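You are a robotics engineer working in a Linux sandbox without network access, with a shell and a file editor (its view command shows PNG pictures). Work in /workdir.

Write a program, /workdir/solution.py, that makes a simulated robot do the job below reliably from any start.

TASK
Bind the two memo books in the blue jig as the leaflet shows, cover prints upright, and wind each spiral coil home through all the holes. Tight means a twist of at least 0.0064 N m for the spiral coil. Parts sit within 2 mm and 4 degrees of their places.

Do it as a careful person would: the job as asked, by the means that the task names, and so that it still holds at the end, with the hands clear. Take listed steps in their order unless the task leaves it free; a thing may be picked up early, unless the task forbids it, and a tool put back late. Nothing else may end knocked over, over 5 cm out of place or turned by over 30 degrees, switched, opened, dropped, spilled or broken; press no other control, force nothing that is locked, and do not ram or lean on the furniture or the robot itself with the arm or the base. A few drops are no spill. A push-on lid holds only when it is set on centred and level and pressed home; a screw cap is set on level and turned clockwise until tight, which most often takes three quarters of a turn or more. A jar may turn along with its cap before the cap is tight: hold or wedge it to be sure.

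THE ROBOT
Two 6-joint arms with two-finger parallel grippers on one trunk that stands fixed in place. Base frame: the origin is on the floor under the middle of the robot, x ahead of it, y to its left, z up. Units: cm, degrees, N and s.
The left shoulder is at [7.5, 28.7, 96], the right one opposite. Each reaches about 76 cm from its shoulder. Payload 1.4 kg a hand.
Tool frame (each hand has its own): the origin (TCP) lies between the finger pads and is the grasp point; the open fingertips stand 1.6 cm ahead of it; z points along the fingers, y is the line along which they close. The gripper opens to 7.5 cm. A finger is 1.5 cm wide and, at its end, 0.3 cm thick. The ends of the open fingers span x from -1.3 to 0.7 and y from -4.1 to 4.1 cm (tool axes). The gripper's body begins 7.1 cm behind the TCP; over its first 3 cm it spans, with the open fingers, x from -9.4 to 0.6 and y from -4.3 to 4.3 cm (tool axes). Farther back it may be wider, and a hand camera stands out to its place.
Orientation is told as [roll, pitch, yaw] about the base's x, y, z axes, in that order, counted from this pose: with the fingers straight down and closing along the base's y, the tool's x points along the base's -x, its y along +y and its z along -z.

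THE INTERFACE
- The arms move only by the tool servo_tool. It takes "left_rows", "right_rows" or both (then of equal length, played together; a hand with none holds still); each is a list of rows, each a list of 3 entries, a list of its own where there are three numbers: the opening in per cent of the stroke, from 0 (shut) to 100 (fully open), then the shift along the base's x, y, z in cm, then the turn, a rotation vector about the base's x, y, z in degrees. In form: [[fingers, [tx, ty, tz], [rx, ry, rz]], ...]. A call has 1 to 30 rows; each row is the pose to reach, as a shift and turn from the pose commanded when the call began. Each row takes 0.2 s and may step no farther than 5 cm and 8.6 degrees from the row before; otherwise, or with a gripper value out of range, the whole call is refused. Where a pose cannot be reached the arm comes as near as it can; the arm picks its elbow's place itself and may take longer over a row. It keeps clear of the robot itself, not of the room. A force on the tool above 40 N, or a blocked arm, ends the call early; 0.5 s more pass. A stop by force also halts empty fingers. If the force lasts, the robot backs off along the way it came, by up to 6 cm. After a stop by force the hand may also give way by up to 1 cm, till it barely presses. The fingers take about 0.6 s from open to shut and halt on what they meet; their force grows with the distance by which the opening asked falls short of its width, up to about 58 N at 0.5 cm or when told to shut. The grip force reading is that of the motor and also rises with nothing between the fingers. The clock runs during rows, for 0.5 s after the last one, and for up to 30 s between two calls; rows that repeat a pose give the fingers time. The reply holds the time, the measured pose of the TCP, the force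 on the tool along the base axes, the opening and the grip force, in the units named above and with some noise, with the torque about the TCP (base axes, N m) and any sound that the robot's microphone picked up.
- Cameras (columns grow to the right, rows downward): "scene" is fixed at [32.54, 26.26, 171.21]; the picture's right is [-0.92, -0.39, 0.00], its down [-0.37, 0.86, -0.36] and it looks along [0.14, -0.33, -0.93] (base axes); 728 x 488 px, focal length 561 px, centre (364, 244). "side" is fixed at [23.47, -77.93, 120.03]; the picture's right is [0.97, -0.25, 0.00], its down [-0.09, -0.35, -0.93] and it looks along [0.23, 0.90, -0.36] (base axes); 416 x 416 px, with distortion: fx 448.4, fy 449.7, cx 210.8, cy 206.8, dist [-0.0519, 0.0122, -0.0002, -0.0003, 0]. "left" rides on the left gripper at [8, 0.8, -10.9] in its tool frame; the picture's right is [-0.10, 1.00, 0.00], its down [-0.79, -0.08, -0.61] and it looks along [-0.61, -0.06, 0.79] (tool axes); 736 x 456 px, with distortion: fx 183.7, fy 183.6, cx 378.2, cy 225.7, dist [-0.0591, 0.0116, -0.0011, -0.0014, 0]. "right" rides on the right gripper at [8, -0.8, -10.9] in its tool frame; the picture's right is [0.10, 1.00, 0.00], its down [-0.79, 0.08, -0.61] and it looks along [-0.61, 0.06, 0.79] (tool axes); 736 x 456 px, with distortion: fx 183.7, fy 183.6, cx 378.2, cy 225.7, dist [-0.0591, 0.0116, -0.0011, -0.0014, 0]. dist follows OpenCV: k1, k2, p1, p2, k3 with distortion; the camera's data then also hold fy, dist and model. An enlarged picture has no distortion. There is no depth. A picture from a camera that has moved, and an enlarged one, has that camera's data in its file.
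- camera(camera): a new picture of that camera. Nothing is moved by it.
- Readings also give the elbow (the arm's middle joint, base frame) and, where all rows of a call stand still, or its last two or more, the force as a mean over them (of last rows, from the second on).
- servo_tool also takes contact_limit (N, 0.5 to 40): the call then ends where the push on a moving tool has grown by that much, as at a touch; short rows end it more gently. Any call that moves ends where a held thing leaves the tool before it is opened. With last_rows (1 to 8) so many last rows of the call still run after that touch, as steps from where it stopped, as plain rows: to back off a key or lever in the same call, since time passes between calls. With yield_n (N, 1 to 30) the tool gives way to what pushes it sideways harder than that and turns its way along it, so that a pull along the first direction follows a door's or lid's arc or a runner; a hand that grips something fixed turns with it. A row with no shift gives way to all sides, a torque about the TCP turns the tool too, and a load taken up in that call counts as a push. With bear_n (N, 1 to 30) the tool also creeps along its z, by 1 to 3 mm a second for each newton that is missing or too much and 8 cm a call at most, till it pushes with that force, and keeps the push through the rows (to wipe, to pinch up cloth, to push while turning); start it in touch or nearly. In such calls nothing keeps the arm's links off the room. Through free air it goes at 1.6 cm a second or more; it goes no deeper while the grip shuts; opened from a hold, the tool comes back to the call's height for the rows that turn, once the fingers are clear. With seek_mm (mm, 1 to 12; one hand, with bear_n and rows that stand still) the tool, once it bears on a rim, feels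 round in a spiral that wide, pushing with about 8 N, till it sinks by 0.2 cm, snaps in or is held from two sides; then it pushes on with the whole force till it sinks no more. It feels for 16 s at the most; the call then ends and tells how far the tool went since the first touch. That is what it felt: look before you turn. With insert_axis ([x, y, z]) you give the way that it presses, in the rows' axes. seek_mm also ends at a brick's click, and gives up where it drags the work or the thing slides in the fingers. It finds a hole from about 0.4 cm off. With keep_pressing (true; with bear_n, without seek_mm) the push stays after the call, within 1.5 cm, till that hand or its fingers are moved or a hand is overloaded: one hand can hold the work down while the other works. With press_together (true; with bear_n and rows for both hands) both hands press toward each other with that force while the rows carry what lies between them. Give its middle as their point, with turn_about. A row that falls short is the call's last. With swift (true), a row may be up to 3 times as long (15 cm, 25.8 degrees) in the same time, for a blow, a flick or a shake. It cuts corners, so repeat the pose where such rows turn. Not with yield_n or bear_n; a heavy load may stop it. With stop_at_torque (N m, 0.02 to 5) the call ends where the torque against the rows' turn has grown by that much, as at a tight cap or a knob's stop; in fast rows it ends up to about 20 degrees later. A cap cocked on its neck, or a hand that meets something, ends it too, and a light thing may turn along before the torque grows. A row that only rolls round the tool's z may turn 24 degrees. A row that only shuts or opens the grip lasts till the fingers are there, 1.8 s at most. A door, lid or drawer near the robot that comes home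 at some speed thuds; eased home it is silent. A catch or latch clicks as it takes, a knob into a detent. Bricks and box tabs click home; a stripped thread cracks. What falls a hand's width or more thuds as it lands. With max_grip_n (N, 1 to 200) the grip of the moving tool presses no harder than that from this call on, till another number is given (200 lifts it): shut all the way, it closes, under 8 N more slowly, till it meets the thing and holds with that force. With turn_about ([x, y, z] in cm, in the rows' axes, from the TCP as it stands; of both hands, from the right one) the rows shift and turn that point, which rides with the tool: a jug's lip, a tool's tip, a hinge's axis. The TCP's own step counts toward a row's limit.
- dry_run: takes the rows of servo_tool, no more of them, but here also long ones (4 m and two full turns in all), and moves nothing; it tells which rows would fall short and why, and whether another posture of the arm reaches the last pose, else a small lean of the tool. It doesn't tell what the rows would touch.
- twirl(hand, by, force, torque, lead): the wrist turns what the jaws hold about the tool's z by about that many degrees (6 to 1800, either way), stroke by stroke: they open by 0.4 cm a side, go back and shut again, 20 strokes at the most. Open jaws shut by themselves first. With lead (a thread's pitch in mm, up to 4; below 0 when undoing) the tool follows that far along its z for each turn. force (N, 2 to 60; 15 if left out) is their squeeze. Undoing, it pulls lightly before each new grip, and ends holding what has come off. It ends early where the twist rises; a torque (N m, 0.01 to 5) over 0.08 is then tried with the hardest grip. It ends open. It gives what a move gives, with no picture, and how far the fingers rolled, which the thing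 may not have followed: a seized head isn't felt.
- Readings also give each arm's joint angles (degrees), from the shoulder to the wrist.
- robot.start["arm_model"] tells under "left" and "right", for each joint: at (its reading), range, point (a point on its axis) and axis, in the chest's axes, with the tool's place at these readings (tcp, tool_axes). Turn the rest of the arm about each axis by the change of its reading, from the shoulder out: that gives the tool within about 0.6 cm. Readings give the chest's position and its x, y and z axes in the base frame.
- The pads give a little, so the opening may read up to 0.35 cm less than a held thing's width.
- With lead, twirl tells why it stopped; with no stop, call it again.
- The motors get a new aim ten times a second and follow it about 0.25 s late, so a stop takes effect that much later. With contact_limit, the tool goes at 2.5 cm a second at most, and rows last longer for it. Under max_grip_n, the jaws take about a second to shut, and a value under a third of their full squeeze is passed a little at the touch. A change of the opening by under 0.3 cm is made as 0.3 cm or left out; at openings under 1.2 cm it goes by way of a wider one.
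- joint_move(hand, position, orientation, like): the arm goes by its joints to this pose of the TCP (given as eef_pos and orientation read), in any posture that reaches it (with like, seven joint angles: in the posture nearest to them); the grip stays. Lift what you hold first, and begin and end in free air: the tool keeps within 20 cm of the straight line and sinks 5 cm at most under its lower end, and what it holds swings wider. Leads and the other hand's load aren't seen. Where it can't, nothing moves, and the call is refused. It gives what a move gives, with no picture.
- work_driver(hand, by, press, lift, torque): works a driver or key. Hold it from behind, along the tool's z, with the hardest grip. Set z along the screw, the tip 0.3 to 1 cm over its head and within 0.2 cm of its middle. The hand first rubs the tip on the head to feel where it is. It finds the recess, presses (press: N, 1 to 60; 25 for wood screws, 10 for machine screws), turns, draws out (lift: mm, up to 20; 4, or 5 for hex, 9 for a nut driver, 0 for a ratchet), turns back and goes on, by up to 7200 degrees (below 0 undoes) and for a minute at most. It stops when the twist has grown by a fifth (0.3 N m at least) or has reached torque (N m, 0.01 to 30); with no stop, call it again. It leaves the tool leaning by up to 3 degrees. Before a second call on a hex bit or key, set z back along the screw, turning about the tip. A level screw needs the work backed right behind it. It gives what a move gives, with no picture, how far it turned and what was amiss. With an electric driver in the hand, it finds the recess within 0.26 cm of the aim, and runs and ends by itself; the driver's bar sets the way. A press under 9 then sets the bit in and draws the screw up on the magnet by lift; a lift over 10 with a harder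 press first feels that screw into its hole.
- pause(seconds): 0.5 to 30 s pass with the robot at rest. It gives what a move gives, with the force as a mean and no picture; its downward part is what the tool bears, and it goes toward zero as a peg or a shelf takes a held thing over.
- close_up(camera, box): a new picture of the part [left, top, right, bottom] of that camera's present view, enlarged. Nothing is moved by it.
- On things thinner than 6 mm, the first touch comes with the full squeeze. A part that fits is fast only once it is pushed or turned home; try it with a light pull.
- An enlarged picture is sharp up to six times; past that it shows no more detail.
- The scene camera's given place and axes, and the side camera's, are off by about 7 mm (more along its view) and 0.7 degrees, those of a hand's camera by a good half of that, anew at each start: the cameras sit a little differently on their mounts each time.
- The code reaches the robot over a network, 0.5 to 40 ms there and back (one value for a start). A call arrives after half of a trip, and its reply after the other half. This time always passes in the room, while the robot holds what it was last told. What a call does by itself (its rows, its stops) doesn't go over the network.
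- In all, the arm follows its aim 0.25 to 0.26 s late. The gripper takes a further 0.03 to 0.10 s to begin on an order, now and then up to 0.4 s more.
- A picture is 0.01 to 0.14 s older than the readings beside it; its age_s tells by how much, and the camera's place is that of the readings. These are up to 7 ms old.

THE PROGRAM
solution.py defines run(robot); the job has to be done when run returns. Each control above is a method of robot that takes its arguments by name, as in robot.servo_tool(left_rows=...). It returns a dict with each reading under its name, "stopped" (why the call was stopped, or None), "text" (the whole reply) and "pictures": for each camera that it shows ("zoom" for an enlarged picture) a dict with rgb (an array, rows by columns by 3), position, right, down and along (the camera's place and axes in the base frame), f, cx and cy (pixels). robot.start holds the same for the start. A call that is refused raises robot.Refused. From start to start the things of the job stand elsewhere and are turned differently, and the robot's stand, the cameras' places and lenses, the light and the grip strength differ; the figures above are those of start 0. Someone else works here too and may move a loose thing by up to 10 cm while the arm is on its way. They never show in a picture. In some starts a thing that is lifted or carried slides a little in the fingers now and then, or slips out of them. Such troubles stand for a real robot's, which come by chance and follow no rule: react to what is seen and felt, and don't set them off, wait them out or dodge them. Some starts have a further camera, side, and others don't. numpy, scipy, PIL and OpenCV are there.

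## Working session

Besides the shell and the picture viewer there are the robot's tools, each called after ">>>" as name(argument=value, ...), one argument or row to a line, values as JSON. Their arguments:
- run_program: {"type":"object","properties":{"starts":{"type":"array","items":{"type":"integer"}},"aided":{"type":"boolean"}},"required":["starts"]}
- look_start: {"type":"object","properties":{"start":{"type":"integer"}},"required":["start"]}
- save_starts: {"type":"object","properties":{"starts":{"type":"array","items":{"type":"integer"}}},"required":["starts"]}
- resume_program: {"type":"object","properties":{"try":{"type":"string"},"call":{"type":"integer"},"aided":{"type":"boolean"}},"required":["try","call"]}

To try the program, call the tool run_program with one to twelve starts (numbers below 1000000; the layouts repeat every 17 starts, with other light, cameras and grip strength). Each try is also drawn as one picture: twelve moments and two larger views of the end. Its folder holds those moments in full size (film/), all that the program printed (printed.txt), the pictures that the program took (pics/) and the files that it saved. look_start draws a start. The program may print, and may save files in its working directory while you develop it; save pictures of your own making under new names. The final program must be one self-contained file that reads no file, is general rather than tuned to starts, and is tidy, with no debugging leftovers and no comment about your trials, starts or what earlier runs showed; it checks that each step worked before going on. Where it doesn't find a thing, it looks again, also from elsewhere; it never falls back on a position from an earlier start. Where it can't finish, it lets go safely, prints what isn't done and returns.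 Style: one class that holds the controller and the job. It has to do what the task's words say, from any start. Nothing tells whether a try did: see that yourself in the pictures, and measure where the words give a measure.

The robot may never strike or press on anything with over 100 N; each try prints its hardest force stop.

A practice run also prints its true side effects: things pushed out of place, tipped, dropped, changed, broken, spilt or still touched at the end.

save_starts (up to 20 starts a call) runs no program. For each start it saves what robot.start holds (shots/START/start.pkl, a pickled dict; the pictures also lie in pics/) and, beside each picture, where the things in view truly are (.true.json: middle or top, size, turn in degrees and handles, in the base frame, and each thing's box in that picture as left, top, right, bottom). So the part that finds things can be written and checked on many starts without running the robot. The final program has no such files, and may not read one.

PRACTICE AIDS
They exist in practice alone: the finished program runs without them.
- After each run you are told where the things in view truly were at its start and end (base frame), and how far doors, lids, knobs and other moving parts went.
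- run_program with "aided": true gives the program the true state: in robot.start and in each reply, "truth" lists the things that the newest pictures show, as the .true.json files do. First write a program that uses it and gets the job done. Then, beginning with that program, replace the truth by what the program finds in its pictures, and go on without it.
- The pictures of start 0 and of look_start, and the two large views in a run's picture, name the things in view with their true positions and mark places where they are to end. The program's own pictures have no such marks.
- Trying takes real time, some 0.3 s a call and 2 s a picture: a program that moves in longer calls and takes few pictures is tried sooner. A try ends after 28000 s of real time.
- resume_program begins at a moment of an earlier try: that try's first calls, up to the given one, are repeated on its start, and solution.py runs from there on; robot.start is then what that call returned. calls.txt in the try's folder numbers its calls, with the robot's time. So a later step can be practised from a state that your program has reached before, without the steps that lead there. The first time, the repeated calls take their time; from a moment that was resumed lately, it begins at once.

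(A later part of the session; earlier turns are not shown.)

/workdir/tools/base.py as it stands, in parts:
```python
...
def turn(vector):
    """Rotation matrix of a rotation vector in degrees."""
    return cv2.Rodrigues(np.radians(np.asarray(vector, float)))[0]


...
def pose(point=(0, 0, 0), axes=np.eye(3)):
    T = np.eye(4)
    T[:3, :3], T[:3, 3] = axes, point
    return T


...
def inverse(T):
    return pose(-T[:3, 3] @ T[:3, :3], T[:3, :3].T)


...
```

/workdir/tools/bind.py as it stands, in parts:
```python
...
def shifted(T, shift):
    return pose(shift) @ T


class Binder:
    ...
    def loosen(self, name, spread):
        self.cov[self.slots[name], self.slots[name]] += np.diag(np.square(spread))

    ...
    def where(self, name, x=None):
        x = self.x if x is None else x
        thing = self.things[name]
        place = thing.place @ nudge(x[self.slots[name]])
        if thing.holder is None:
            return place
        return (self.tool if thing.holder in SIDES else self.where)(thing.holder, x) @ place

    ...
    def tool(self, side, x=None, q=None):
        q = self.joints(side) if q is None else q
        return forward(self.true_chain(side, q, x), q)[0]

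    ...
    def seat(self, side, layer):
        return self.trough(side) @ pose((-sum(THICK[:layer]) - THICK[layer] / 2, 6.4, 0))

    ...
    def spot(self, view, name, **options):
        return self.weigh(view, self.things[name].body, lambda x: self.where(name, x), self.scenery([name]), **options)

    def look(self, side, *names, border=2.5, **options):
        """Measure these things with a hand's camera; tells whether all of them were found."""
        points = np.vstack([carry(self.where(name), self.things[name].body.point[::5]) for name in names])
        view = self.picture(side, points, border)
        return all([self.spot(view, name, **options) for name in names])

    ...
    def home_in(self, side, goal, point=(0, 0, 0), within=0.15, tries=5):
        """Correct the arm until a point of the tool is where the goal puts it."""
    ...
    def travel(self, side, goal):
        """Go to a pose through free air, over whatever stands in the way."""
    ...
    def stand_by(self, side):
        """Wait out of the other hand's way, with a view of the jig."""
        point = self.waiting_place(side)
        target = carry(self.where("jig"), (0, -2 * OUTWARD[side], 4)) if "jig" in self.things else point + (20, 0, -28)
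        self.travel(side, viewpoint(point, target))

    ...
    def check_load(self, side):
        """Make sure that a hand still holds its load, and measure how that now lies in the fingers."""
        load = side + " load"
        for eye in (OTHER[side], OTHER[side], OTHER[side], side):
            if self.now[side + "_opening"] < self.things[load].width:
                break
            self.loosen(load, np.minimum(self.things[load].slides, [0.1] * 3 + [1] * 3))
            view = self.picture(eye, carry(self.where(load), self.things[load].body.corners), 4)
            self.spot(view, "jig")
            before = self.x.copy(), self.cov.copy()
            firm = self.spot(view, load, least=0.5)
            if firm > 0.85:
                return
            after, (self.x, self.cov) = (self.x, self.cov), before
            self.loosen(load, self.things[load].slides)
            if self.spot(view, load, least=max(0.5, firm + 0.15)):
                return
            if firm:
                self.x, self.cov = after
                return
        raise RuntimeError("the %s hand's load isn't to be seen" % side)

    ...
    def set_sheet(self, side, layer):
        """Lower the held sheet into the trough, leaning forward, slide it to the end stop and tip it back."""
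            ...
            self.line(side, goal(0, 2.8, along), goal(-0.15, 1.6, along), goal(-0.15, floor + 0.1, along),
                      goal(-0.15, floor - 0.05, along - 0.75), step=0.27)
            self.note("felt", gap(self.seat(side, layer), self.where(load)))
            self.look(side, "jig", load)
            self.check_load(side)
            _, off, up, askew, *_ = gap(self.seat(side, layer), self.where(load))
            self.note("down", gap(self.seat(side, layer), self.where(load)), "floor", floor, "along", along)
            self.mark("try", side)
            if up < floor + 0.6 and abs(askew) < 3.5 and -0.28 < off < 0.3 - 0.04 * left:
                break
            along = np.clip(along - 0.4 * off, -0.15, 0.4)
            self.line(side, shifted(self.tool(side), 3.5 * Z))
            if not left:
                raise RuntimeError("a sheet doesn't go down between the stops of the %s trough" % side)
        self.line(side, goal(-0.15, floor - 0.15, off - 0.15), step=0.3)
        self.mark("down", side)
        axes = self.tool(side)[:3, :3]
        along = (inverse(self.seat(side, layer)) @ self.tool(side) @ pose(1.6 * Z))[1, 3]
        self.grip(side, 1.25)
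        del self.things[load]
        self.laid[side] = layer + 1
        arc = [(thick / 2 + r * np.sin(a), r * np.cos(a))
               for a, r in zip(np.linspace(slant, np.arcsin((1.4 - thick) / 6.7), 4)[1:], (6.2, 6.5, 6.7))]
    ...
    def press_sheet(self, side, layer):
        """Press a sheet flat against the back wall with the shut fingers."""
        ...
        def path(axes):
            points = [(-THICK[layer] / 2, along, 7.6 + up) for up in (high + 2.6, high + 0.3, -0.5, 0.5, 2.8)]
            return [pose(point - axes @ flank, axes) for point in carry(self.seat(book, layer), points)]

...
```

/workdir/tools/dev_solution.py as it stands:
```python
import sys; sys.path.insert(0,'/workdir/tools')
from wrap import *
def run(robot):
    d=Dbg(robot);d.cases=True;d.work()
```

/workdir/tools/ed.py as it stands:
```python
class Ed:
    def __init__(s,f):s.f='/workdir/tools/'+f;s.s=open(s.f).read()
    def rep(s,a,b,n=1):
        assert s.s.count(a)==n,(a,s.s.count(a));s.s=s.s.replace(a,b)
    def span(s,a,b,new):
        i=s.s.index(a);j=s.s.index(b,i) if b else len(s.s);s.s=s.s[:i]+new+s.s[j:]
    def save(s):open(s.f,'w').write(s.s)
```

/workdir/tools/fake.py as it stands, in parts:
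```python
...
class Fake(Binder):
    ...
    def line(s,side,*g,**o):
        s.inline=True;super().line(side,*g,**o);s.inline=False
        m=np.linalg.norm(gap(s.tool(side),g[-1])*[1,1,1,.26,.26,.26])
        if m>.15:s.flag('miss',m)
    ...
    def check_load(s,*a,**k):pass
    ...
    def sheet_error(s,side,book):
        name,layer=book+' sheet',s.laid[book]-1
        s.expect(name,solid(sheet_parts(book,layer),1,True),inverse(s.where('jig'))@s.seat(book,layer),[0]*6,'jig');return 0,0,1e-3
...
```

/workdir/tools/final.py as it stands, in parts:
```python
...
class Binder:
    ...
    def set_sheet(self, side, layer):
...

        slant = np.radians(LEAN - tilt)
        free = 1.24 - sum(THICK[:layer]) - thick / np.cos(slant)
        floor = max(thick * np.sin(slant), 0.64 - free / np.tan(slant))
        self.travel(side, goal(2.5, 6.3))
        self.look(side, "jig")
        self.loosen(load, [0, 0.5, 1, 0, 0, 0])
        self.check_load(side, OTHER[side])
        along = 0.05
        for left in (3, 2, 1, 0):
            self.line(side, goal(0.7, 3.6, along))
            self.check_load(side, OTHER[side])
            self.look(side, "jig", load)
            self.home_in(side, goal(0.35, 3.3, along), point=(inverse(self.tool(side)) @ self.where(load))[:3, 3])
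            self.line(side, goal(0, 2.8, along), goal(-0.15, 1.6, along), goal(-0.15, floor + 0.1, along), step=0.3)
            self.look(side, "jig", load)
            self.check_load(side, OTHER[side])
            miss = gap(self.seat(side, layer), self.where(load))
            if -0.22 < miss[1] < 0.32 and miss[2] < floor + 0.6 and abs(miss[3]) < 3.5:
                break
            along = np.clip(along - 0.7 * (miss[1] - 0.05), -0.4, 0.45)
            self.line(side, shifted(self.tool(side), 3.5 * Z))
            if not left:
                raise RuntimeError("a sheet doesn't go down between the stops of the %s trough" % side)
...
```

View /workdir/v/a.png

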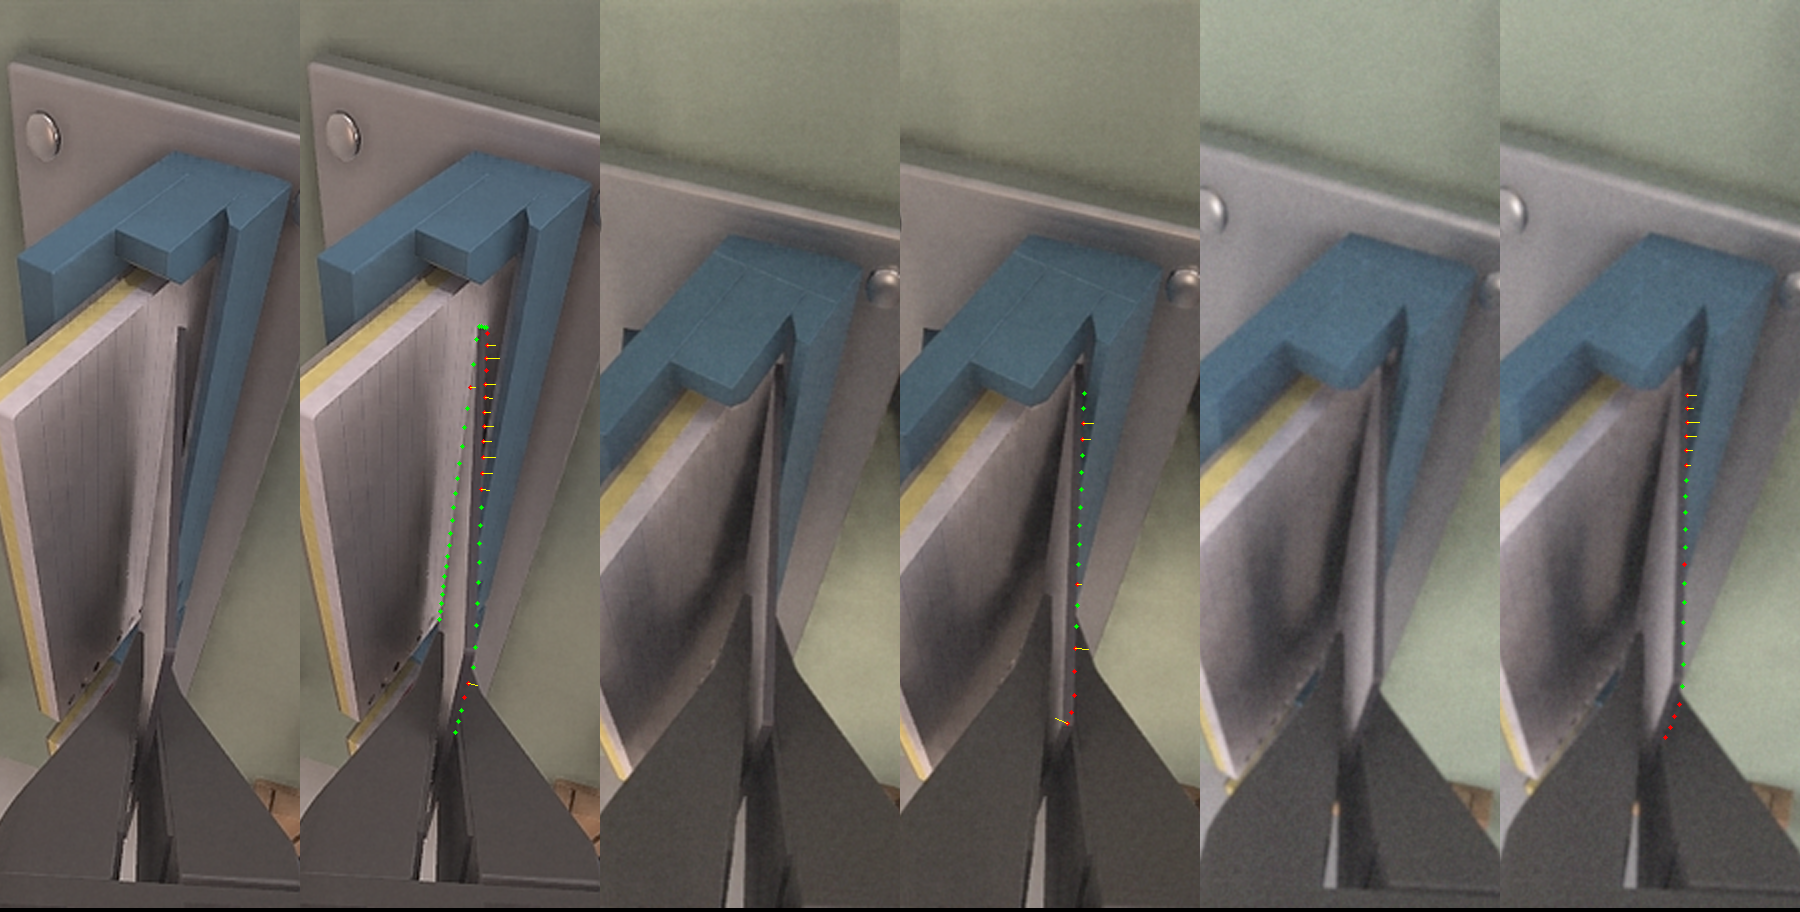

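```bash
cd /workdir; cat > tools/x_push.py <<'EOF'
import sys; sys.path.insert(0,'/workdir/tools')
from wrap import *
def test(d,side,layer,deltas):
    self=d;load,thick=side+' load',THICK[layer];tilt=self.things[load].tilt
    def goal(front, up, along=0.0):
        edge = self.seat(side, layer) @ pose((thick / 2 - front, along, up), turn(Y * (tilt - LEAN))) @ pose(-X * thick / 2)
        return edge @ inverse(self.where(load)) @ self.tool(side)
    slant = np.radians(LEAN - tilt)
    free = 1.24 - sum(THICK[:layer]) - thick / np.cos(slant)
    floor = max(thick * np.sin(slant), 0.64 - free / np.tan(slant))
    self.travel(side, goal(2.5, 6.3));self.look(side, "jig");self.loosen(load, [0, 0.5, 1, 0, 0, 0]);self.check_load(side)
    for dl,df in deltas:
        along=.1+dl
        self.line(side, goal(0.7, 3.6, along));self.check_load(side);self.look(side, "jig", load)
        self.home_in(side, goal(0.35, 3.3, along), point=(inverse(self.tool(side)) @ self.where(load))[:3, 3])
        self.line(side, goal(df, 2.8, along), goal(df-0.15, 1.6, along), goal(df-0.15, floor + 0.1, along),goal(df-0.15, floor - 0.05, along - 0.75), step=0.27)
        felt=gap(self.seat(side, layer), self.where(load))
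        self.look(side, "jig", load);self.check_load(side)
        m=gap(self.seat(side, layer), self.where(load))
        builtins.print('delta',dl,df,'felt',felt[:3],'seen',m[:4],'floor %.2f'%floor,'true',d.sheets(side))
        print('== done',dl,df)
        self.line(side, shifted(self.tool(side), 3.5 * Z))
    d.set_sheet(side,layer);d.press_sheet(side,layer);d.stand_by(side)
    builtins.print(d.sheet_error(side,side),d.rel(side))
D=[(0,0),(-.6,0),(-.4,0),(-.2,0),(.2,0),(.4,0),(.6,0),(0,.2),(-.25,.2),(.3,.2),(0,.35),(0,-.2)]
EOF
cat > solution.py <<'EOF'
import sys; sys.path.insert(0,'/workdir/tools')
from x_push import *
def run(robot):
    J=robot.start['right_eef_pos']
    st='078_start109/state270' if abs(J[0]-28.79)<.3 and abs(J[1]+4.77)<.3 else '078_start114/state263'
    d=Dbg(robot,f'/workdir/runs/{st}.pkl').fix();d.cases=True
    test(d,'right',3,D)
EOF
```

```text
(no output)
```

>>> resume_program(
  try="078_start109",
  call=270,
  aided=true,
)

```text
start 109: the program ran to its end; ended at 616 s after 136 calls; force stops 0; side effects: none; picture: runs/086_start109/film.png
truly, at the start (base frame, cm): back board middle [39.8, 31.9, 78.4], turned -101.0 degrees; squared block middle [36.3, 32.5, 78.4], turned -101.0 degrees; ruled block middle [32.7, 33.2, 78.4], turned -101.0 degrees; front cover middle [29.2, 33.9, 78.4], turned -101.0 degrees; back board middle [36.3, -14.9, 78.4], turned -126.0 degrees; squared block middle [33.4, -12.7, 78.4], turned -126.0 degrees; ruled block middle [30.5, -10.6, 78.4], turned -126.0 degrees; front cover middle [27.7, -8.5, 78.4], turned -126.0 degrees; spiral coil middle [35.3, 15.7, 80.1], turned -100.0 degrees; spiral coil middle [33.9, 7.8, 80.1], turned -100.0 degrees; sheet rack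 middle [34.5, 32.9, 75.3], turned -101.0 degrees; sheet rack middle [32.0, -11.7, 75.3], turned -126.0 degrees; peg board middle [34.6, 11.7, 76.1], turned -100.0 degrees; leaflet middle [67.1, 14.2, 87.3], turned -92.0 degrees
truly, at the end (base frame, cm): back board middle [47.4, 17.0, 79.3], turned -90.0 degrees; squared block middle [47.1, 17.0, 79.4], turned -90.0 degrees; ruled block middle [46.7, 17.0, 79.5], turned -90.0 degrees; front cover middle [46.4, 17.0, 79.6], turned -90.0 degrees; back board middle [47.4, 1.7, 79.3], turned -90.0 degrees; squared block middle [47.1, 1.7, 79.4], turned -90.0 degrees; ruled block middle [46.7, 1.6, 79.5], turned -90.0 degrees; front cover middle [46.4, 1.6, 79.6], turned -90.0 degrees; spiral coil middle [35.3, 15.7, 80.1], turned -100.0 degrees; spiral coil middle [33.9, 7.8, 80.1], turned -100.0 degrees; sheet rack middle [31.9, -11.6, 75.3], turned -126.0 degrees; sheet rack middle [35.2, 32.7, 75.3], turned -101.0 degrees; peg board middle [34.6, 11.7, 76.1], turned -100.0 degrees; leaflet middle [67.1, 14.2, 87.3], turned -92.0 degrees
delta 0 0 felt [ 0.07 -0.06  0.59] seen [ 0.02 -0.07  0.58  0.07] floor 0.62 true (array([-2.98, -0.05,  0.11]), 'belief', array([-2.91, -0.08,  0.11]))
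delta -0.6 0 felt [ 0.01 -0.18  0.75] seen [-0.03 -0.07  0.74  1.91] floor 0.62 true (array([-3.16, -0.15,  0.37]), 'belief', array([-2.98, -0.2 ,  0.25]))
delta -0.4 0 felt [ 0.01 -0.12  0.62] seen [-0.01 -0.03  0.66  1.29] floor 0.62 true (array([-3.04, -0.05,  0.3 ]), 'belief', array([-2.95, -0.12,  0.18]))
delta -0.2 0 felt [-0.03 -0.09  0.62] seen [-0.01 -0.06  0.63  1.3 ] floor 0.62 true (array([-3.01, -0.05,  0.21]), 'belief', array([-2.96, -0.15,  0.15]))
delta 0.2 0 felt [-0.01 -0.06  0.58] seen [ 0.01 -0.05  0.57  0.38] floor 0.62 true (array([-2.98, -0.05,  0.11]), 'belief', array([-2.93, -0.08,  0.1 ]))
delta 0.4 0 felt [0.02 0.42 1.7 ] seen [0.06 0.38 1.66 1.37] floor 0.62 true (array([-3.1 ,  0.35,  1.32]), 'belief', array([-2.93,  0.3 ,  1.15]))
delta 0.6 0 felt [0.03 0.63 1.61] seen [0.07 0.59 1.63 2.39] floor 0.62 true (array([-3.1 ,  0.55,  1.32]), 'belief', array([-2.94,  0.42,  1.12]))
delta 0 0.2 felt [-0.09  0.17  1.88] seen [-0.01  0.1   1.98  1.02] floor 0.62 true (array([-3.06,  0.75,  1.54]), 'belief', array([-3.  ,  0.02,  1.48]))
delta -0.25 0.2 felt [-0.01 -0.01  1.84] seen [-0.24  0.31  2.05  2.28] floor 0.62 true (array([-3.15,  0.65,  1.52]), 'belief', array([-3.22,  0.16,  1.55]))
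delta 0.3 0.2 felt [-0.33  0.41  2.13] seen [-0.37  0.47  2.19  1.52] floor 0.62 true (array([-3.28,  0.85,  1.59]), 'belief', array([-3.38,  0.37,  1.68]))
delta 0 0.35 felt [-0.42  0.21  2.23] seen [-0.42  0.3   2.23  0.97] floor 0.62 true (array([-3.28,  0.65,  1.59]), 'belief', array([-3.44,  0.24,  1.71]))
delta 0 -0.2 felt [-0.35  0.26  2.26] seen [-0.41  0.37  2.22  1.46] floor 0.62 true (array([-3.18,  0.65,  1.61]), 'belief', array([-3.37,  0.27,  1.73]))
(np.float64(-0.025668498879272583), np.float64(-0.05578483635927238), np.float64(-0.08557142013122405))  | b [-0.17  0.2   0.04] 15 | f [-1.21  0.1   0.07] 15
```

>>> resume_program(
  try="078_start114",
  call=263,
  aided=true,
)

```text
start 114: the program ran to its end; ended at 627 s after 142 calls; force stops 0; side effects: none; picture: runs/087_start114/film.png
truly, at the start (base frame, cm): back board middle [39.5, 26.6, 78.4], turned -96.0 degrees; squared block middle [35.9, 27.0, 78.4], turned -96.0 degrees; ruled block middle [32.3, 27.4, 78.4], turned -96.0 degrees; front cover middle [28.7, 27.7, 78.4], turned -96.0 degrees; back board middle [39.7, -26.0, 78.4], turned -100.0 degrees; squared block middle [36.2, -25.4, 78.4], turned -100.0 degrees; ruled block middle [32.6, -24.8, 78.4], turned -100.0 degrees; front cover middle [29.1, -24.2, 78.4], turned -100.0 degrees; spiral coil middle [36.0, -4.1, 80.1], turned -67.0 degrees; spiral coil middle [39.2, -11.4, 80.1], turned -67.0 degrees; peg board middle [37.6, -7.7, 76.1], turned -67.0 degrees; sheet rack middle [34.4, -25.1, 75.3], turned -100.0 degrees; sheet rack middle [34.1, 27.2, 75.3], turned -96.0 degrees; leaflet middle [64.6, 7.6, 87.3], turned -97.0 degrees
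truly, at the end (base frame, cm): back board middle [47.4, 7.0, 79.3], turned -90.0 degrees; squared block middle [47.1, 7.0, 79.4], turned -90.0 degrees; ruled block middle [46.7, 7.0, 79.5], turned -90.0 degrees; front cover middle [46.4, 7.0, 79.6], turned -90.0 degrees; back board middle [47.4, -8.4, 79.3], turned -90.0 degrees; squared block middle [47.1, -8.4, 79.4], turned -90.0 degrees; ruled block middle [46.7, -8.4, 79.5], turned -90.0 degrees; front cover middle [46.4, -8.4, 79.6], turned -90.0 degrees; spiral coil middle [36.0, -4.1, 80.1], turned -67.0 degrees; spiral coil middle [39.2, -11.4, 80.1], turned -67.0 degrees; sheet rack middle [34.3, -25.1, 75.3], turned -101.0 degrees; sheet rack middle [33.8, 27.2, 75.3], turned -96.0 degrees; peg board middle [37.6, -7.7, 76.1], turned -67.0 degrees; leaflet middle [64.6, 7.6, 87.3], turned -97.0 degrees
delta 0 0 felt [ 0.04 -0.07  0.51] seen [ 0.06 -0.    0.42  0.24] floor 0.60 true (array([-2.82, -0.05,  0.26]), 'belief', array([-2.63, -0.02,  0.07]))
delta -0.6 0 felt [-0.13 -0.52  0.95] seen [-0.17 -0.44  0.85 -0.4 ] floor 0.60 true (array([-2.92, -0.45,  0.65]), 'belief', array([-2.85, -0.41,  0.5 ]))
delta -0.4 0 felt [-0.05 -0.05  0.8 ] seen [-0.05 -0.02  0.75  1.17] floor 0.60 true (array([-2.89, -0.05,  0.55]), 'belief', array([-2.76, -0.11,  0.39]))
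delta -0.2 0 felt [-0.04 -0.04  0.74] seen [-0.   -0.01  0.61  0.84] floor 0.60 true (array([-2.87, -0.05,  0.45]), 'belief', array([-2.7 , -0.08,  0.26]))
delta 0.2 0 felt [-0.15  0.04  0.95] seen [-0.12  0.02  0.9   0.87] floor 0.60 true (array([-2.95,  0.05,  0.74]), 'belief', array([-2.83, -0.04,  0.54]))
delta 0.4 0 felt [-0.    0.41  0.54] seen [0.01 0.5  0.52 1.13] floor 0.60 true (array([-2.84,  0.45,  0.36]), 'belief', array([-2.67,  0.43,  0.18]))
delta 0.6 0 felt [0.   0.62 0.63] seen [0.01 0.76 0.53 0.89] floor 0.60 true (array([-2.84,  0.65,  0.36]), 'belief', array([-2.68,  0.7 ,  0.18]))
delta 0 0.2 felt [ 0.01 -0.08  0.7 ] seen [0.01 0.03 0.59 0.64] floor 0.60 true (array([-2.87, -0.05,  0.45]), 'belief', array([-2.72, -0.02,  0.22]))
delta -0.25 0.2 felt [-0.24 -0.24  1.01] seen [-0.24 -0.18  0.82  0.42] floor 0.60 true (array([-3.04, -0.35,  0.72]), 'belief', array([-2.92, -0.21,  0.48]))
delta 0.3 0.2 felt [-0.01  0.08  0.63] seen [0.02 0.14 0.5  0.48] floor 0.60 true (array([-2.84,  0.05,  0.36]), 'belief', array([-2.7 ,  0.1 ,  0.13]))
delta 0 0.35 felt [-0.13 -0.07  0.74] seen [-0.05  0.01  0.7   0.82] floor 0.60 true (array([-2.89, -0.05,  0.55]), 'belief', array([-2.8 , -0.05,  0.33]))
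delta 0 -0.2 felt [-0.05 -0.06  0.61] seen [0.01 0.02 0.53 0.84] floor 0.60 true (array([-2.75, -0.05,  0.38]), 'belief', array([-2.66, -0.04,  0.19]))
(np.float64(-0.015183156001969067), np.float64(-0.04981479420698687), np.float64(-0.06980024682899799))  | b [-0.17  0.1   0.04] 15 | f [-1.21  0.1   0.07] 15
```

```bash
cd /workdir; awk '/== done 0.2 0/,/== done 0.3 0.2/' runs/086_start109/log.txt | cut -c1-170; echo ....; awk '/== done 0 -0.2/,0' runs/086_start109/log.txt | cut -c1-170 | head -40
```

```text
== done 0.2 0
   fit187 l jig [-0.01 -0.01  0.    0.01 -0.01 -0.01] sd [0.18 0.23 0.25 0.34 0.59 0.27] share 0.74 surprise 0 
   fit188 l right load [-0.    0.03  0.02  0.06  0.04  0.07] sd [0.16 0.31 0.34 0.62 0.35 0.31] share 0.78 surprise 0 
   fit189 l right load [-0.04  0.11  0.11  0.25  0.14  0.15] sd [0.15 0.3  0.33 0.59 0.34 0.3 ] share 0.77 surprise 0 BAD
   fit190 r jig [-0.02  0.03  0.04  0.05 -0.    0.03] sd [0.32 1.77 1.05 4.24 1.79 1.8 ] share 0.50 surprise 0 
   fit191 r right load [ 0.   -0.03 -0.03  0.01 -0.04  0.03] sd [0.09 0.3  0.65 1.73 0.8  0.21] share 0.65 surprise 0 
   fit192 r jig [-0.05  0.01 -0.01 -0.03  0.02 -0.01] sd [0.22 1.88 0.85 4.01 1.58 1.1 ] share 0.67 surprise 0 
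   fit193 r right load [-0.03 -0.02  0.    0.01 -0.09 -0.19] sd [0.13 0.63 0.63 4.02 1.68 1.15] share 0.45 surprise 2 
   fit194 l jig [-0.04  0.   -0.03  0.07 -0.04 -0.01] sd [0.14 0.18 0.2  0.29 0.5  0.23] share 0.72 surprise 3 
   fit195 l right load [-0.03 -0.01 -0.06  0.    0.05 -0.3 ] sd [0.66 1.46 1.8  3.17 1.64 1.17] share 0.52 surprise 1 
   fit196 l right load [-0.02 -0.04 -0.12  1.01  0.3  -0.35] sd [0.59 1.3  1.63 3.07 1.57 1.04] share 0.50 surprise 2 BAD
== done 0.4 0
   fit197 l jig [-0.02 -0.   -0.02  0.04 -0.01 -0.02] sd [0.17 0.21 0.24 0.33 0.55 0.26] share 0.73 surprise 1 
   fit198 l right load [-0.1   0.08 -0.01 -0.44 -0.36  0.31] sd [0.15 0.3  0.34 0.61 0.34 0.29] share 0.85 surprise 2 
   fit199 r jig [-0.01  0.03  0.02  0.01 -0.03  0.09] sd [0.15 1.33 0.88 4.15 4.01 1.16] share 0.28 surprise 0 BAD
   fit200 r right load [ 0.03  0.01 -0.05  0.21  0.18  0.09] sd [0.08 0.24 0.59 1.73 0.7  0.24] share 0.54 surprise 1 
   fit201 r jig [-0.07  0.02 -0.01 -0.03  0.05  0.01] sd [0.21 1.83 0.84 4.02 1.7  1.01] share 0.71 surprise 0 
   fit202 r right load [-0.02 -0.01  0.    0.01 -0.08 -0.12] sd [0.14 0.65 0.63 4.03 1.68 1.14] share 0.48 surprise 1 
   fit203 l jig [-0.03  0.01 -0.03  0.02  0.02  0.01] sd [0.14 0.18 0.2  0.29 0.5  0.23] share 0.72 surprise 0 
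   second fit 0.15 0.49 0.69 [ 0.03 -0.53  0.28  0.65 -0.09  1.31]
   fit204 l right load [ 0.03 -0.53  0.28  0.65 -0.09  1.31] sd [0.82 1.83 2.06 2.91 1.36 1.4 ] share 0.69 surprise 11 
   fit205 l right load [-0.01 -0.18 -0.3   6.21 -0.12  0.39] sd [1.05 2.27 2.69 3.37 1.49 1.73] share 0.49 surprise 3 BAD
== done 0.6 0
   fit206 l jig [ 0.15  0.38 -0.28  0.84 -0.25 -0.53] sd [0.19 0.25 0.27 0.39 0.59 0.29] share 0.72 surprise 20 
   fit207 l right load [-0.01 -0.09 -0.14  0.81  0.47  0.59] sd [0.75 1.65 1.71 2.68 1.3  1.31] share 0.70 surprise 4 
   fit208 l right load [ 0.08 -0.31 -0.3   0.89  0.61  0.56] sd [0.74 1.64 1.7  2.65 1.29 1.31] share 0.73 surprise 5 BAD
   fit209 r jig [-0.04  0.09  0.07  0.08 -0.05  0.15] sd [0.21 1.56 1.05 4.03 4.09 1.35] share 0.38 surprise 1 
   fit210 r right load [-0.01 -0.01  0.04 -0.38 -0.15 -0.57] sd [0.1  0.19 0.77 1.66 0.93 0.29] share 0.60 surprise 4 
   fit211 r jig [-0.02 -0.   -0.01 -0.03  0.02  0.  ] sd [0.43 1.94 0.98 4.13 4.46 2.03] share 0.57 surprise 0 
   second fit 0.15 0.37 0.68 [ 0.33 -0.04 -0.02 -0.14  1.35  0.3 ]
   fit212 r right load [ 0.33 -0.04 -0.02 -0.14  1.35  0.3 ] sd [0.36 1.82 4.1  4.39 0.72 0.43] share 0.68 surprise 104 BAD
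   fit213 l jig [-0.01  0.05  0.04  0.18 -0.09 -0.28] sd [0.15 0.19 0.21 0.3  0.51 0.24] share 0.71 surprise 2 
   fit214 l right load [ 0.11 -0.09  0.02 -0.33  0.    0.33] sd [0.83 1.87 2.09 2.99 1.47 1.47] share 0.63 surprise 1 
   fit215 l right load [ 0.04  0.1   0.03 -2.58 -0.11  0.51] sd [1.49 3.33 4.47 3.73 1.95 2.58] share 0.60 surprise 1 BAD
== done 0 0.2
   fit216 l jig [ 0.02 -0.02  0.02  0.01 -0.05 -0.19] sd [0.19 0.25 0.27 0.36 0.63 0.29] share 0.71 surprise 1 
   fit217 l right load [ 0.06 -0.14 -0.21  0.95  0.48 -0.07] sd [0.72 1.49 1.62 2.59 1.38 1.33] share 0.73 surprise 2 
   fit218 l right load [ 0.07 -0.14 -0.24  0.82  0.5  -0.15] sd [0.72 1.5  1.64 2.59 1.36 1.34] share 0.78 surprise 1 BAD
   fit219 r jig [0. 0. 0. 0. 0. 0.] sd [4.47 4.47 4.47 4.47 4.47 4.47] share 0.00 surprise 0 BAD
   fit220 r right load [-0.    0.14  0.07  0.02 -0.11 -0.46] sd [0.1  0.18 0.77 1.69 0.91 0.27] share 0.60 surprise 3 
   second fit 0.15 0.0 0.83 [ 0.08 -0.01  0.05 -0.08 -0.01  0.28]
   fit221 r jig [ 0.08 -0.01  0.05 -0.08 -0.01  0.28] sd [0.42 2.2  0.96 4.07 4.46 1.94] share 0.83 surprise 2 
   fit222 r right load [-0.01 -0.02 -0.01 -0.03  0.02 -0.2 ] sd [0.13 0.31 0.96 3.15 1.79 0.86] share 0.37 surprise 1 
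   fit223 l jig [ 0.01  0.02  0.02  0.1  -0.03 -0.14] sd [0.15 0.19 0.21 0.3  0.52 0.24] share 0.76 surprise 1 
   fit224 l right load [0.05 0.16 0.17 0.41 0.04 0.07] sd [0.73 1.64 1.77 2.83 1.36 1.32] share 0.76 surprise 2 
   fit225 l right load [ 0.02  0.23  0.25  0.72 -0.04  0.15] sd [0.73 1.65 1.78 2.82 1.35 1.32] share 0.75 surprise 1 BAD
== done -0.25 0.2
   fit226 l jig [ 0.01  0.    0.    0.01 -0.   -0.12] sd [0.18 0.23 0.25 0.34 0.59 0.27] share 0.75 surprise 0 
   fit227 l right load [-0.03 -0.09 -0.06  0.5   0.29  0.22] sd [0.7  1.46 1.62 2.69 1.4  1.3 ] share 0.74 surprise 1 
   fit228 l right load [-0.18  0.79  0.22 -2.1   0.13 -1.09] sd [0.15 0.3  0.34 0.61 0.38 0.31] share 0.81 surprise 13 BAD
   fit229 r jig [ 0.06 -0.09 -0.07 -0.11  0.01 -0.13] sd [0.26 1.46 1.02 4.27 4.31 1.55] share 0.15 surprise 0 BAD
   fit230 r right load [-0.01 -0.04 -0.01 -0.14 -0.14 -0.31] sd [0.11 0.21 0.87 1.67 1.06 0.26] share 0.57 surprise 1 
   fit231 r jig [ 0.01  0.    0.01  0.02 -0.01 -0.01] sd [0.67 2.51 1.31 4.26 4.46 3.57] share 0.33 surprise 0 
   fit232 r right load [-0.01  0.03  0.01  0.18  0.1  -0.14] sd [0.16 0.31 1.17 1.7  1.56 0.24] share 0.69 surprise 1 
   fit233 l jig [-0.03  0.03 -0.03  0.08 -0.07 -0.1 ] sd [0.15 0.19 0.21 0.3  0.51 0.24] share 0.73 surprise 2 
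   fit234 l right load [0.02 0.   0.03 0.39 0.07 0.09] sd [0.69 1.57 1.74 2.82 1.38 1.28] share 0.80 surprise 0 
   fit235 l right load [0.02 0.02 0.05 0.46 0.13 0.11] sd [0.69 1.58 1.75 2.83 1.38 1.29] share 0.79 surprise 0 BAD
== done 0.3 0.2
....
== done 0 -0.2
   travel right room 1.51 need 0.06 0 0 q [ 44.55  37.79  81.34  30.73  81.83 -43.57]
   fit256 r jig [ 0.02 -0.16 -0.15 -0.22  0.08 -0.08] sd [0.4  1.4  1.21 4.12 3.73 2.19] share 0.53 surprise 1 
   fit257 l jig [ 0.   -0.04  0.03 -0.06 -0.08 -0.09] sd [0.26 0.34 0.35 0.43 0.73 0.39] share 0.64 surprise 1 
   fit258 l right load [-0.12  0.48 -0.19 -3.23 -0.36 -1.38] sd [0.18 0.38 0.37 0.72 0.44 0.38] share 0.97 surprise 13 
   fit259 l jig [ 0.24  0.26  0.16 -0.1  -0.27  0.62] sd [0.18 0.23 0.25 0.37 0.52 0.28] share 0.77 surprise 11 
   fit260 l right load [ 0.15  0.02  0.18 -0.47 -0.11 -0.16] sd [0.18 0.36 0.39 0.69 0.41 0.35] share 0.73 surprise 2 
   fit261 l right load [ 0.14 -0.4   0.21  1.82 -0.06  0.99] sd [0.8  1.67 1.81 2.78 1.36 1.38] share 0.71 surprise 8 BAD
   fit262 r jig [-0.09  0.07  0.06  0.03  0.08  0.15] sd [0.22 0.06 0.37 1.34 1.13 1.02] share 0.72 surprise 1 
   fit263 r right load [ 0.02 -0.21 -0.27  0.38 -0.06  0.33] sd [0.1  0.25 0.76 2.27 0.86 0.34] share 0.59 surprise 7 
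== over right call 391 t=587.4
   felt [ -0.     0.09   0.7    1.02 -28.91   0.68]
   fit264 r jig [ 0.04  0.05  0.09  0.07 -0.14  0.18] sd [0.2  1.73 0.79 3.61 4.02 1.14] share 0.27 surprise 1 BAD
   fit265 r right load [-0.01 -0.03 -0.03  0.13  0.07  0.05] sd [0.17 0.66 0.75 4.07 1.53 1.09] share 0.59 surprise 1 
   fit266 l jig [-0.02 -0.03 -0.03  0.06 -0.    0.18] sd [0.14 0.18 0.2  0.29 0.52 0.23] share 0.80 surprise 2 
   fit267 l right load [-0.1   0.01 -0.1  -0.44  0.03 -0.15] sd [0.59 1.35 1.68 2.97 1.47 1.04] share 0.57 surprise 2 
   fit268 l right load [ 0.02 -0.81 -0.11 -0.1   0.01  1.08] sd [1.08 2.55 3.01 3.88 1.99 1.83] share 0.60 surprise 9 BAD
   down [ -0.02   0.06   0.56   0.7  -28.85   0.42] floor 0.62 along 0.1
== try right call 395 t=593.1
      true (array([-2.98, -0.05,  0.11]), 'belief', array([-2.96,  0.  ,  0.09]))
== down right call 396 t=595.0
== laid right call 398 t=600.9
   plan press 0.03 [14, 28, 0]
   travel right room 1.98 need 1.46 0 4 q [ 38.06  32.57  91.32  24.95  74.88 -50.43]
   fit269 r jig [-0.22 -0.01 -0.08 -0.39  0.1   0.6 ] sd [0.01 0.02 0.06 0.14 0.26 0.07] share 0.79 surprise 4 
== pressed right call 404 t=611.9
   travel right room 3.03 need 1.79 0 0 q [ 40.76  -4.63 104.88  44.13  83.26  -6.86]
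   fit270 r jig [ 0.12 -0.12 -0.07 -0.09  0.12 -0.18] sd [0.03 0.03 0.05 0.15 0.43 0.12] share 0.70 surprise 0 
   fit271 r right sheet [ 0.01 -0.01 -0.07 -0.13  0.34  0.16] sd [0.71 0.41 0.34 1.18 1.69 2.18] share 0.64 surprise 0 
```

```bash
cd /workdir/tools; python3 - <<'EOF'
from ed import Ed
e=Ed('bind.py')
e.rep('''            firm = self.spot(view, load, least=0.5)
''','''            firm = self.spot(view, load, least=0.42, near=[1, 1, 1, 5, 5, 5])
''')
e.rep('''least=max(0.5, firm + 0.15)):''','''least=max(0.76, firm + 0.12) if firm else 0.55):''')
e.rep('''        self.travel(side, goal(2.5, 6.3))
        self.look(side, "jig")
        self.loosen(load, [0, 0.5, 1, 0, 0, 0])
        self.check_load(side)
        along = 0.1
        for left in (3, 2, 1, 0):
            self.line(side, goal(0.7, 3.6, along))
''','''        along = 0.05
        for limit in (0.15, 0.19, 0.23, 0.27):
            self.travel(side, goal(2.5, 6.3))
            self.look(side, "jig")
            self.loosen(load, [0, 0.5, 1, 2, 0, 0])
            self.check_load(side)
            self.line(side, goal(0.7, 3.6, along))
''')
e.rep('''and -0.28 < off < 0.3 - 0.04 * left:
                break
            along = np.clip(along - 0.4 * off, -0.15, 0.4)
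            self.line(side, shifted(self.tool(side), 3.5 * Z))
            if not left:
                raise RuntimeError("a sheet doesn't go down between the stops of the %s trough" % side)
''','''and abs(off) < limit:
                break
            along = np.clip(along - np.clip(0.5 * off, -0.15, 0.15), -0.2, 0.35)
            self.line(side, shifted(self.tool(side), 3.5 * Z))
        else:
            raise RuntimeError("a sheet doesn't go down between the stops of the %s trough" % side)
''')
e.rep("along - 0.75), step=0.27)","along - 0.7), step=0.27)")
e.save()
EOF
sed -n '/def set_sheet/,/def press_sheet/p' bind.py; cd /workdir; cp tools/dev_solution.py solution.py
```

```text
    def set_sheet(self, side, layer):
        """Lower the held sheet into the trough, leaning forward, slide it to the end stop and tip it back."""
        load, thick = side + " load", THICK[layer]
        tilt = self.things[load].tilt

        def goal(front, up, along=0.0):
            """The tool's pose with the sheet's rear lower edge so far from its seat."""
            edge = self.seat(side, layer) @ pose((thick / 2 - front, along, up), turn(Y * (tilt - LEAN))) @ pose(-X * thick / 2)
            return edge @ inverse(self.where(load)) @ self.tool(side)

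        slant = np.radians(LEAN - tilt)
        free = 1.24 - sum(THICK[:layer]) - thick / np.cos(slant)
        floor = max(thick * np.sin(slant), 0.64 - free / np.tan(slant))
        along = 0.05
        for limit in (0.15, 0.19, 0.23, 0.27):
            self.travel(side, goal(2.5, 6.3))
            self.look(side, "jig")
            self.loosen(load, [0, 0.5, 1, 2, 0, 0])
            self.check_load(side)
            self.line(side, goal(0.7, 3.6, along))
            self.check_load(side)
            self.look(side, "jig", load)
            self.mark("over", side)
            self.home_in(side, goal(0.35, 3.3, along), point=(inverse(self.tool(side)) @ self.where(load))[:3, 3])
            self.line(side, goal(0, 2.8, along), goal(-0.15, 1.6, along), goal(-0.15, floor + 0.1, along),
                      goal(-0.15, floor - 0.05, along - 0.7), step=0.27)
            self.note("felt", gap(self.seat(side, layer), self.where(load)))
            self.look(side, "jig", load)
            self.check_load(side)
            _, off, up, askew, *_ = gap(self.seat(side, layer), self.where(load))
            self.note("down", gap(self.seat(side, layer), self.where(load)), "floor", floor, "along", along)
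            self.mark("try", side)
            if up < floor + 0.6 and abs(askew) < 3.5 and abs(off) < limit:
                break
            along = np.clip(along - np.clip(0.5 * off, -0.15, 0.15), -0.2, 0.35)
            self.line(side, shifted(self.tool(side), 3.5 * Z))
        else:
            raise RuntimeError("a sheet doesn't go down between the stops of the %s trough" % side)
        self.line(side, goal(-0.15, floor - 0.15, off - 0.15), step=0.3)
        self.mark("down", side)
        axes = self.tool(side)[:3, :3]
        along = (inverse(self.seat(side, layer)) @ self.tool(side) @ pose(1.6 * Z))[1, 3]
        self.grip(side, 1.25)
        del self.things[load]
        self.laid[side] = layer + 1
        arc = [(thick / 2 + r * np.sin(a), r * np.cos(a))
               for a, r in zip(np.linspace(slant, np.arcsin((1.4 - thick) / 6.7), 4)[1:], (6.2, 6.5, 6.7))]
        self.line(side, *[self.fingertip(side, layer, axes, -0.62, front, along, up)
                          for front, up in arc + [(0.9 - thick / 2, 7.8), (1.5, 9.3)]], step=0.5)
        self.mark("laid", side)

    def press_sheet(self, side, layer):
```

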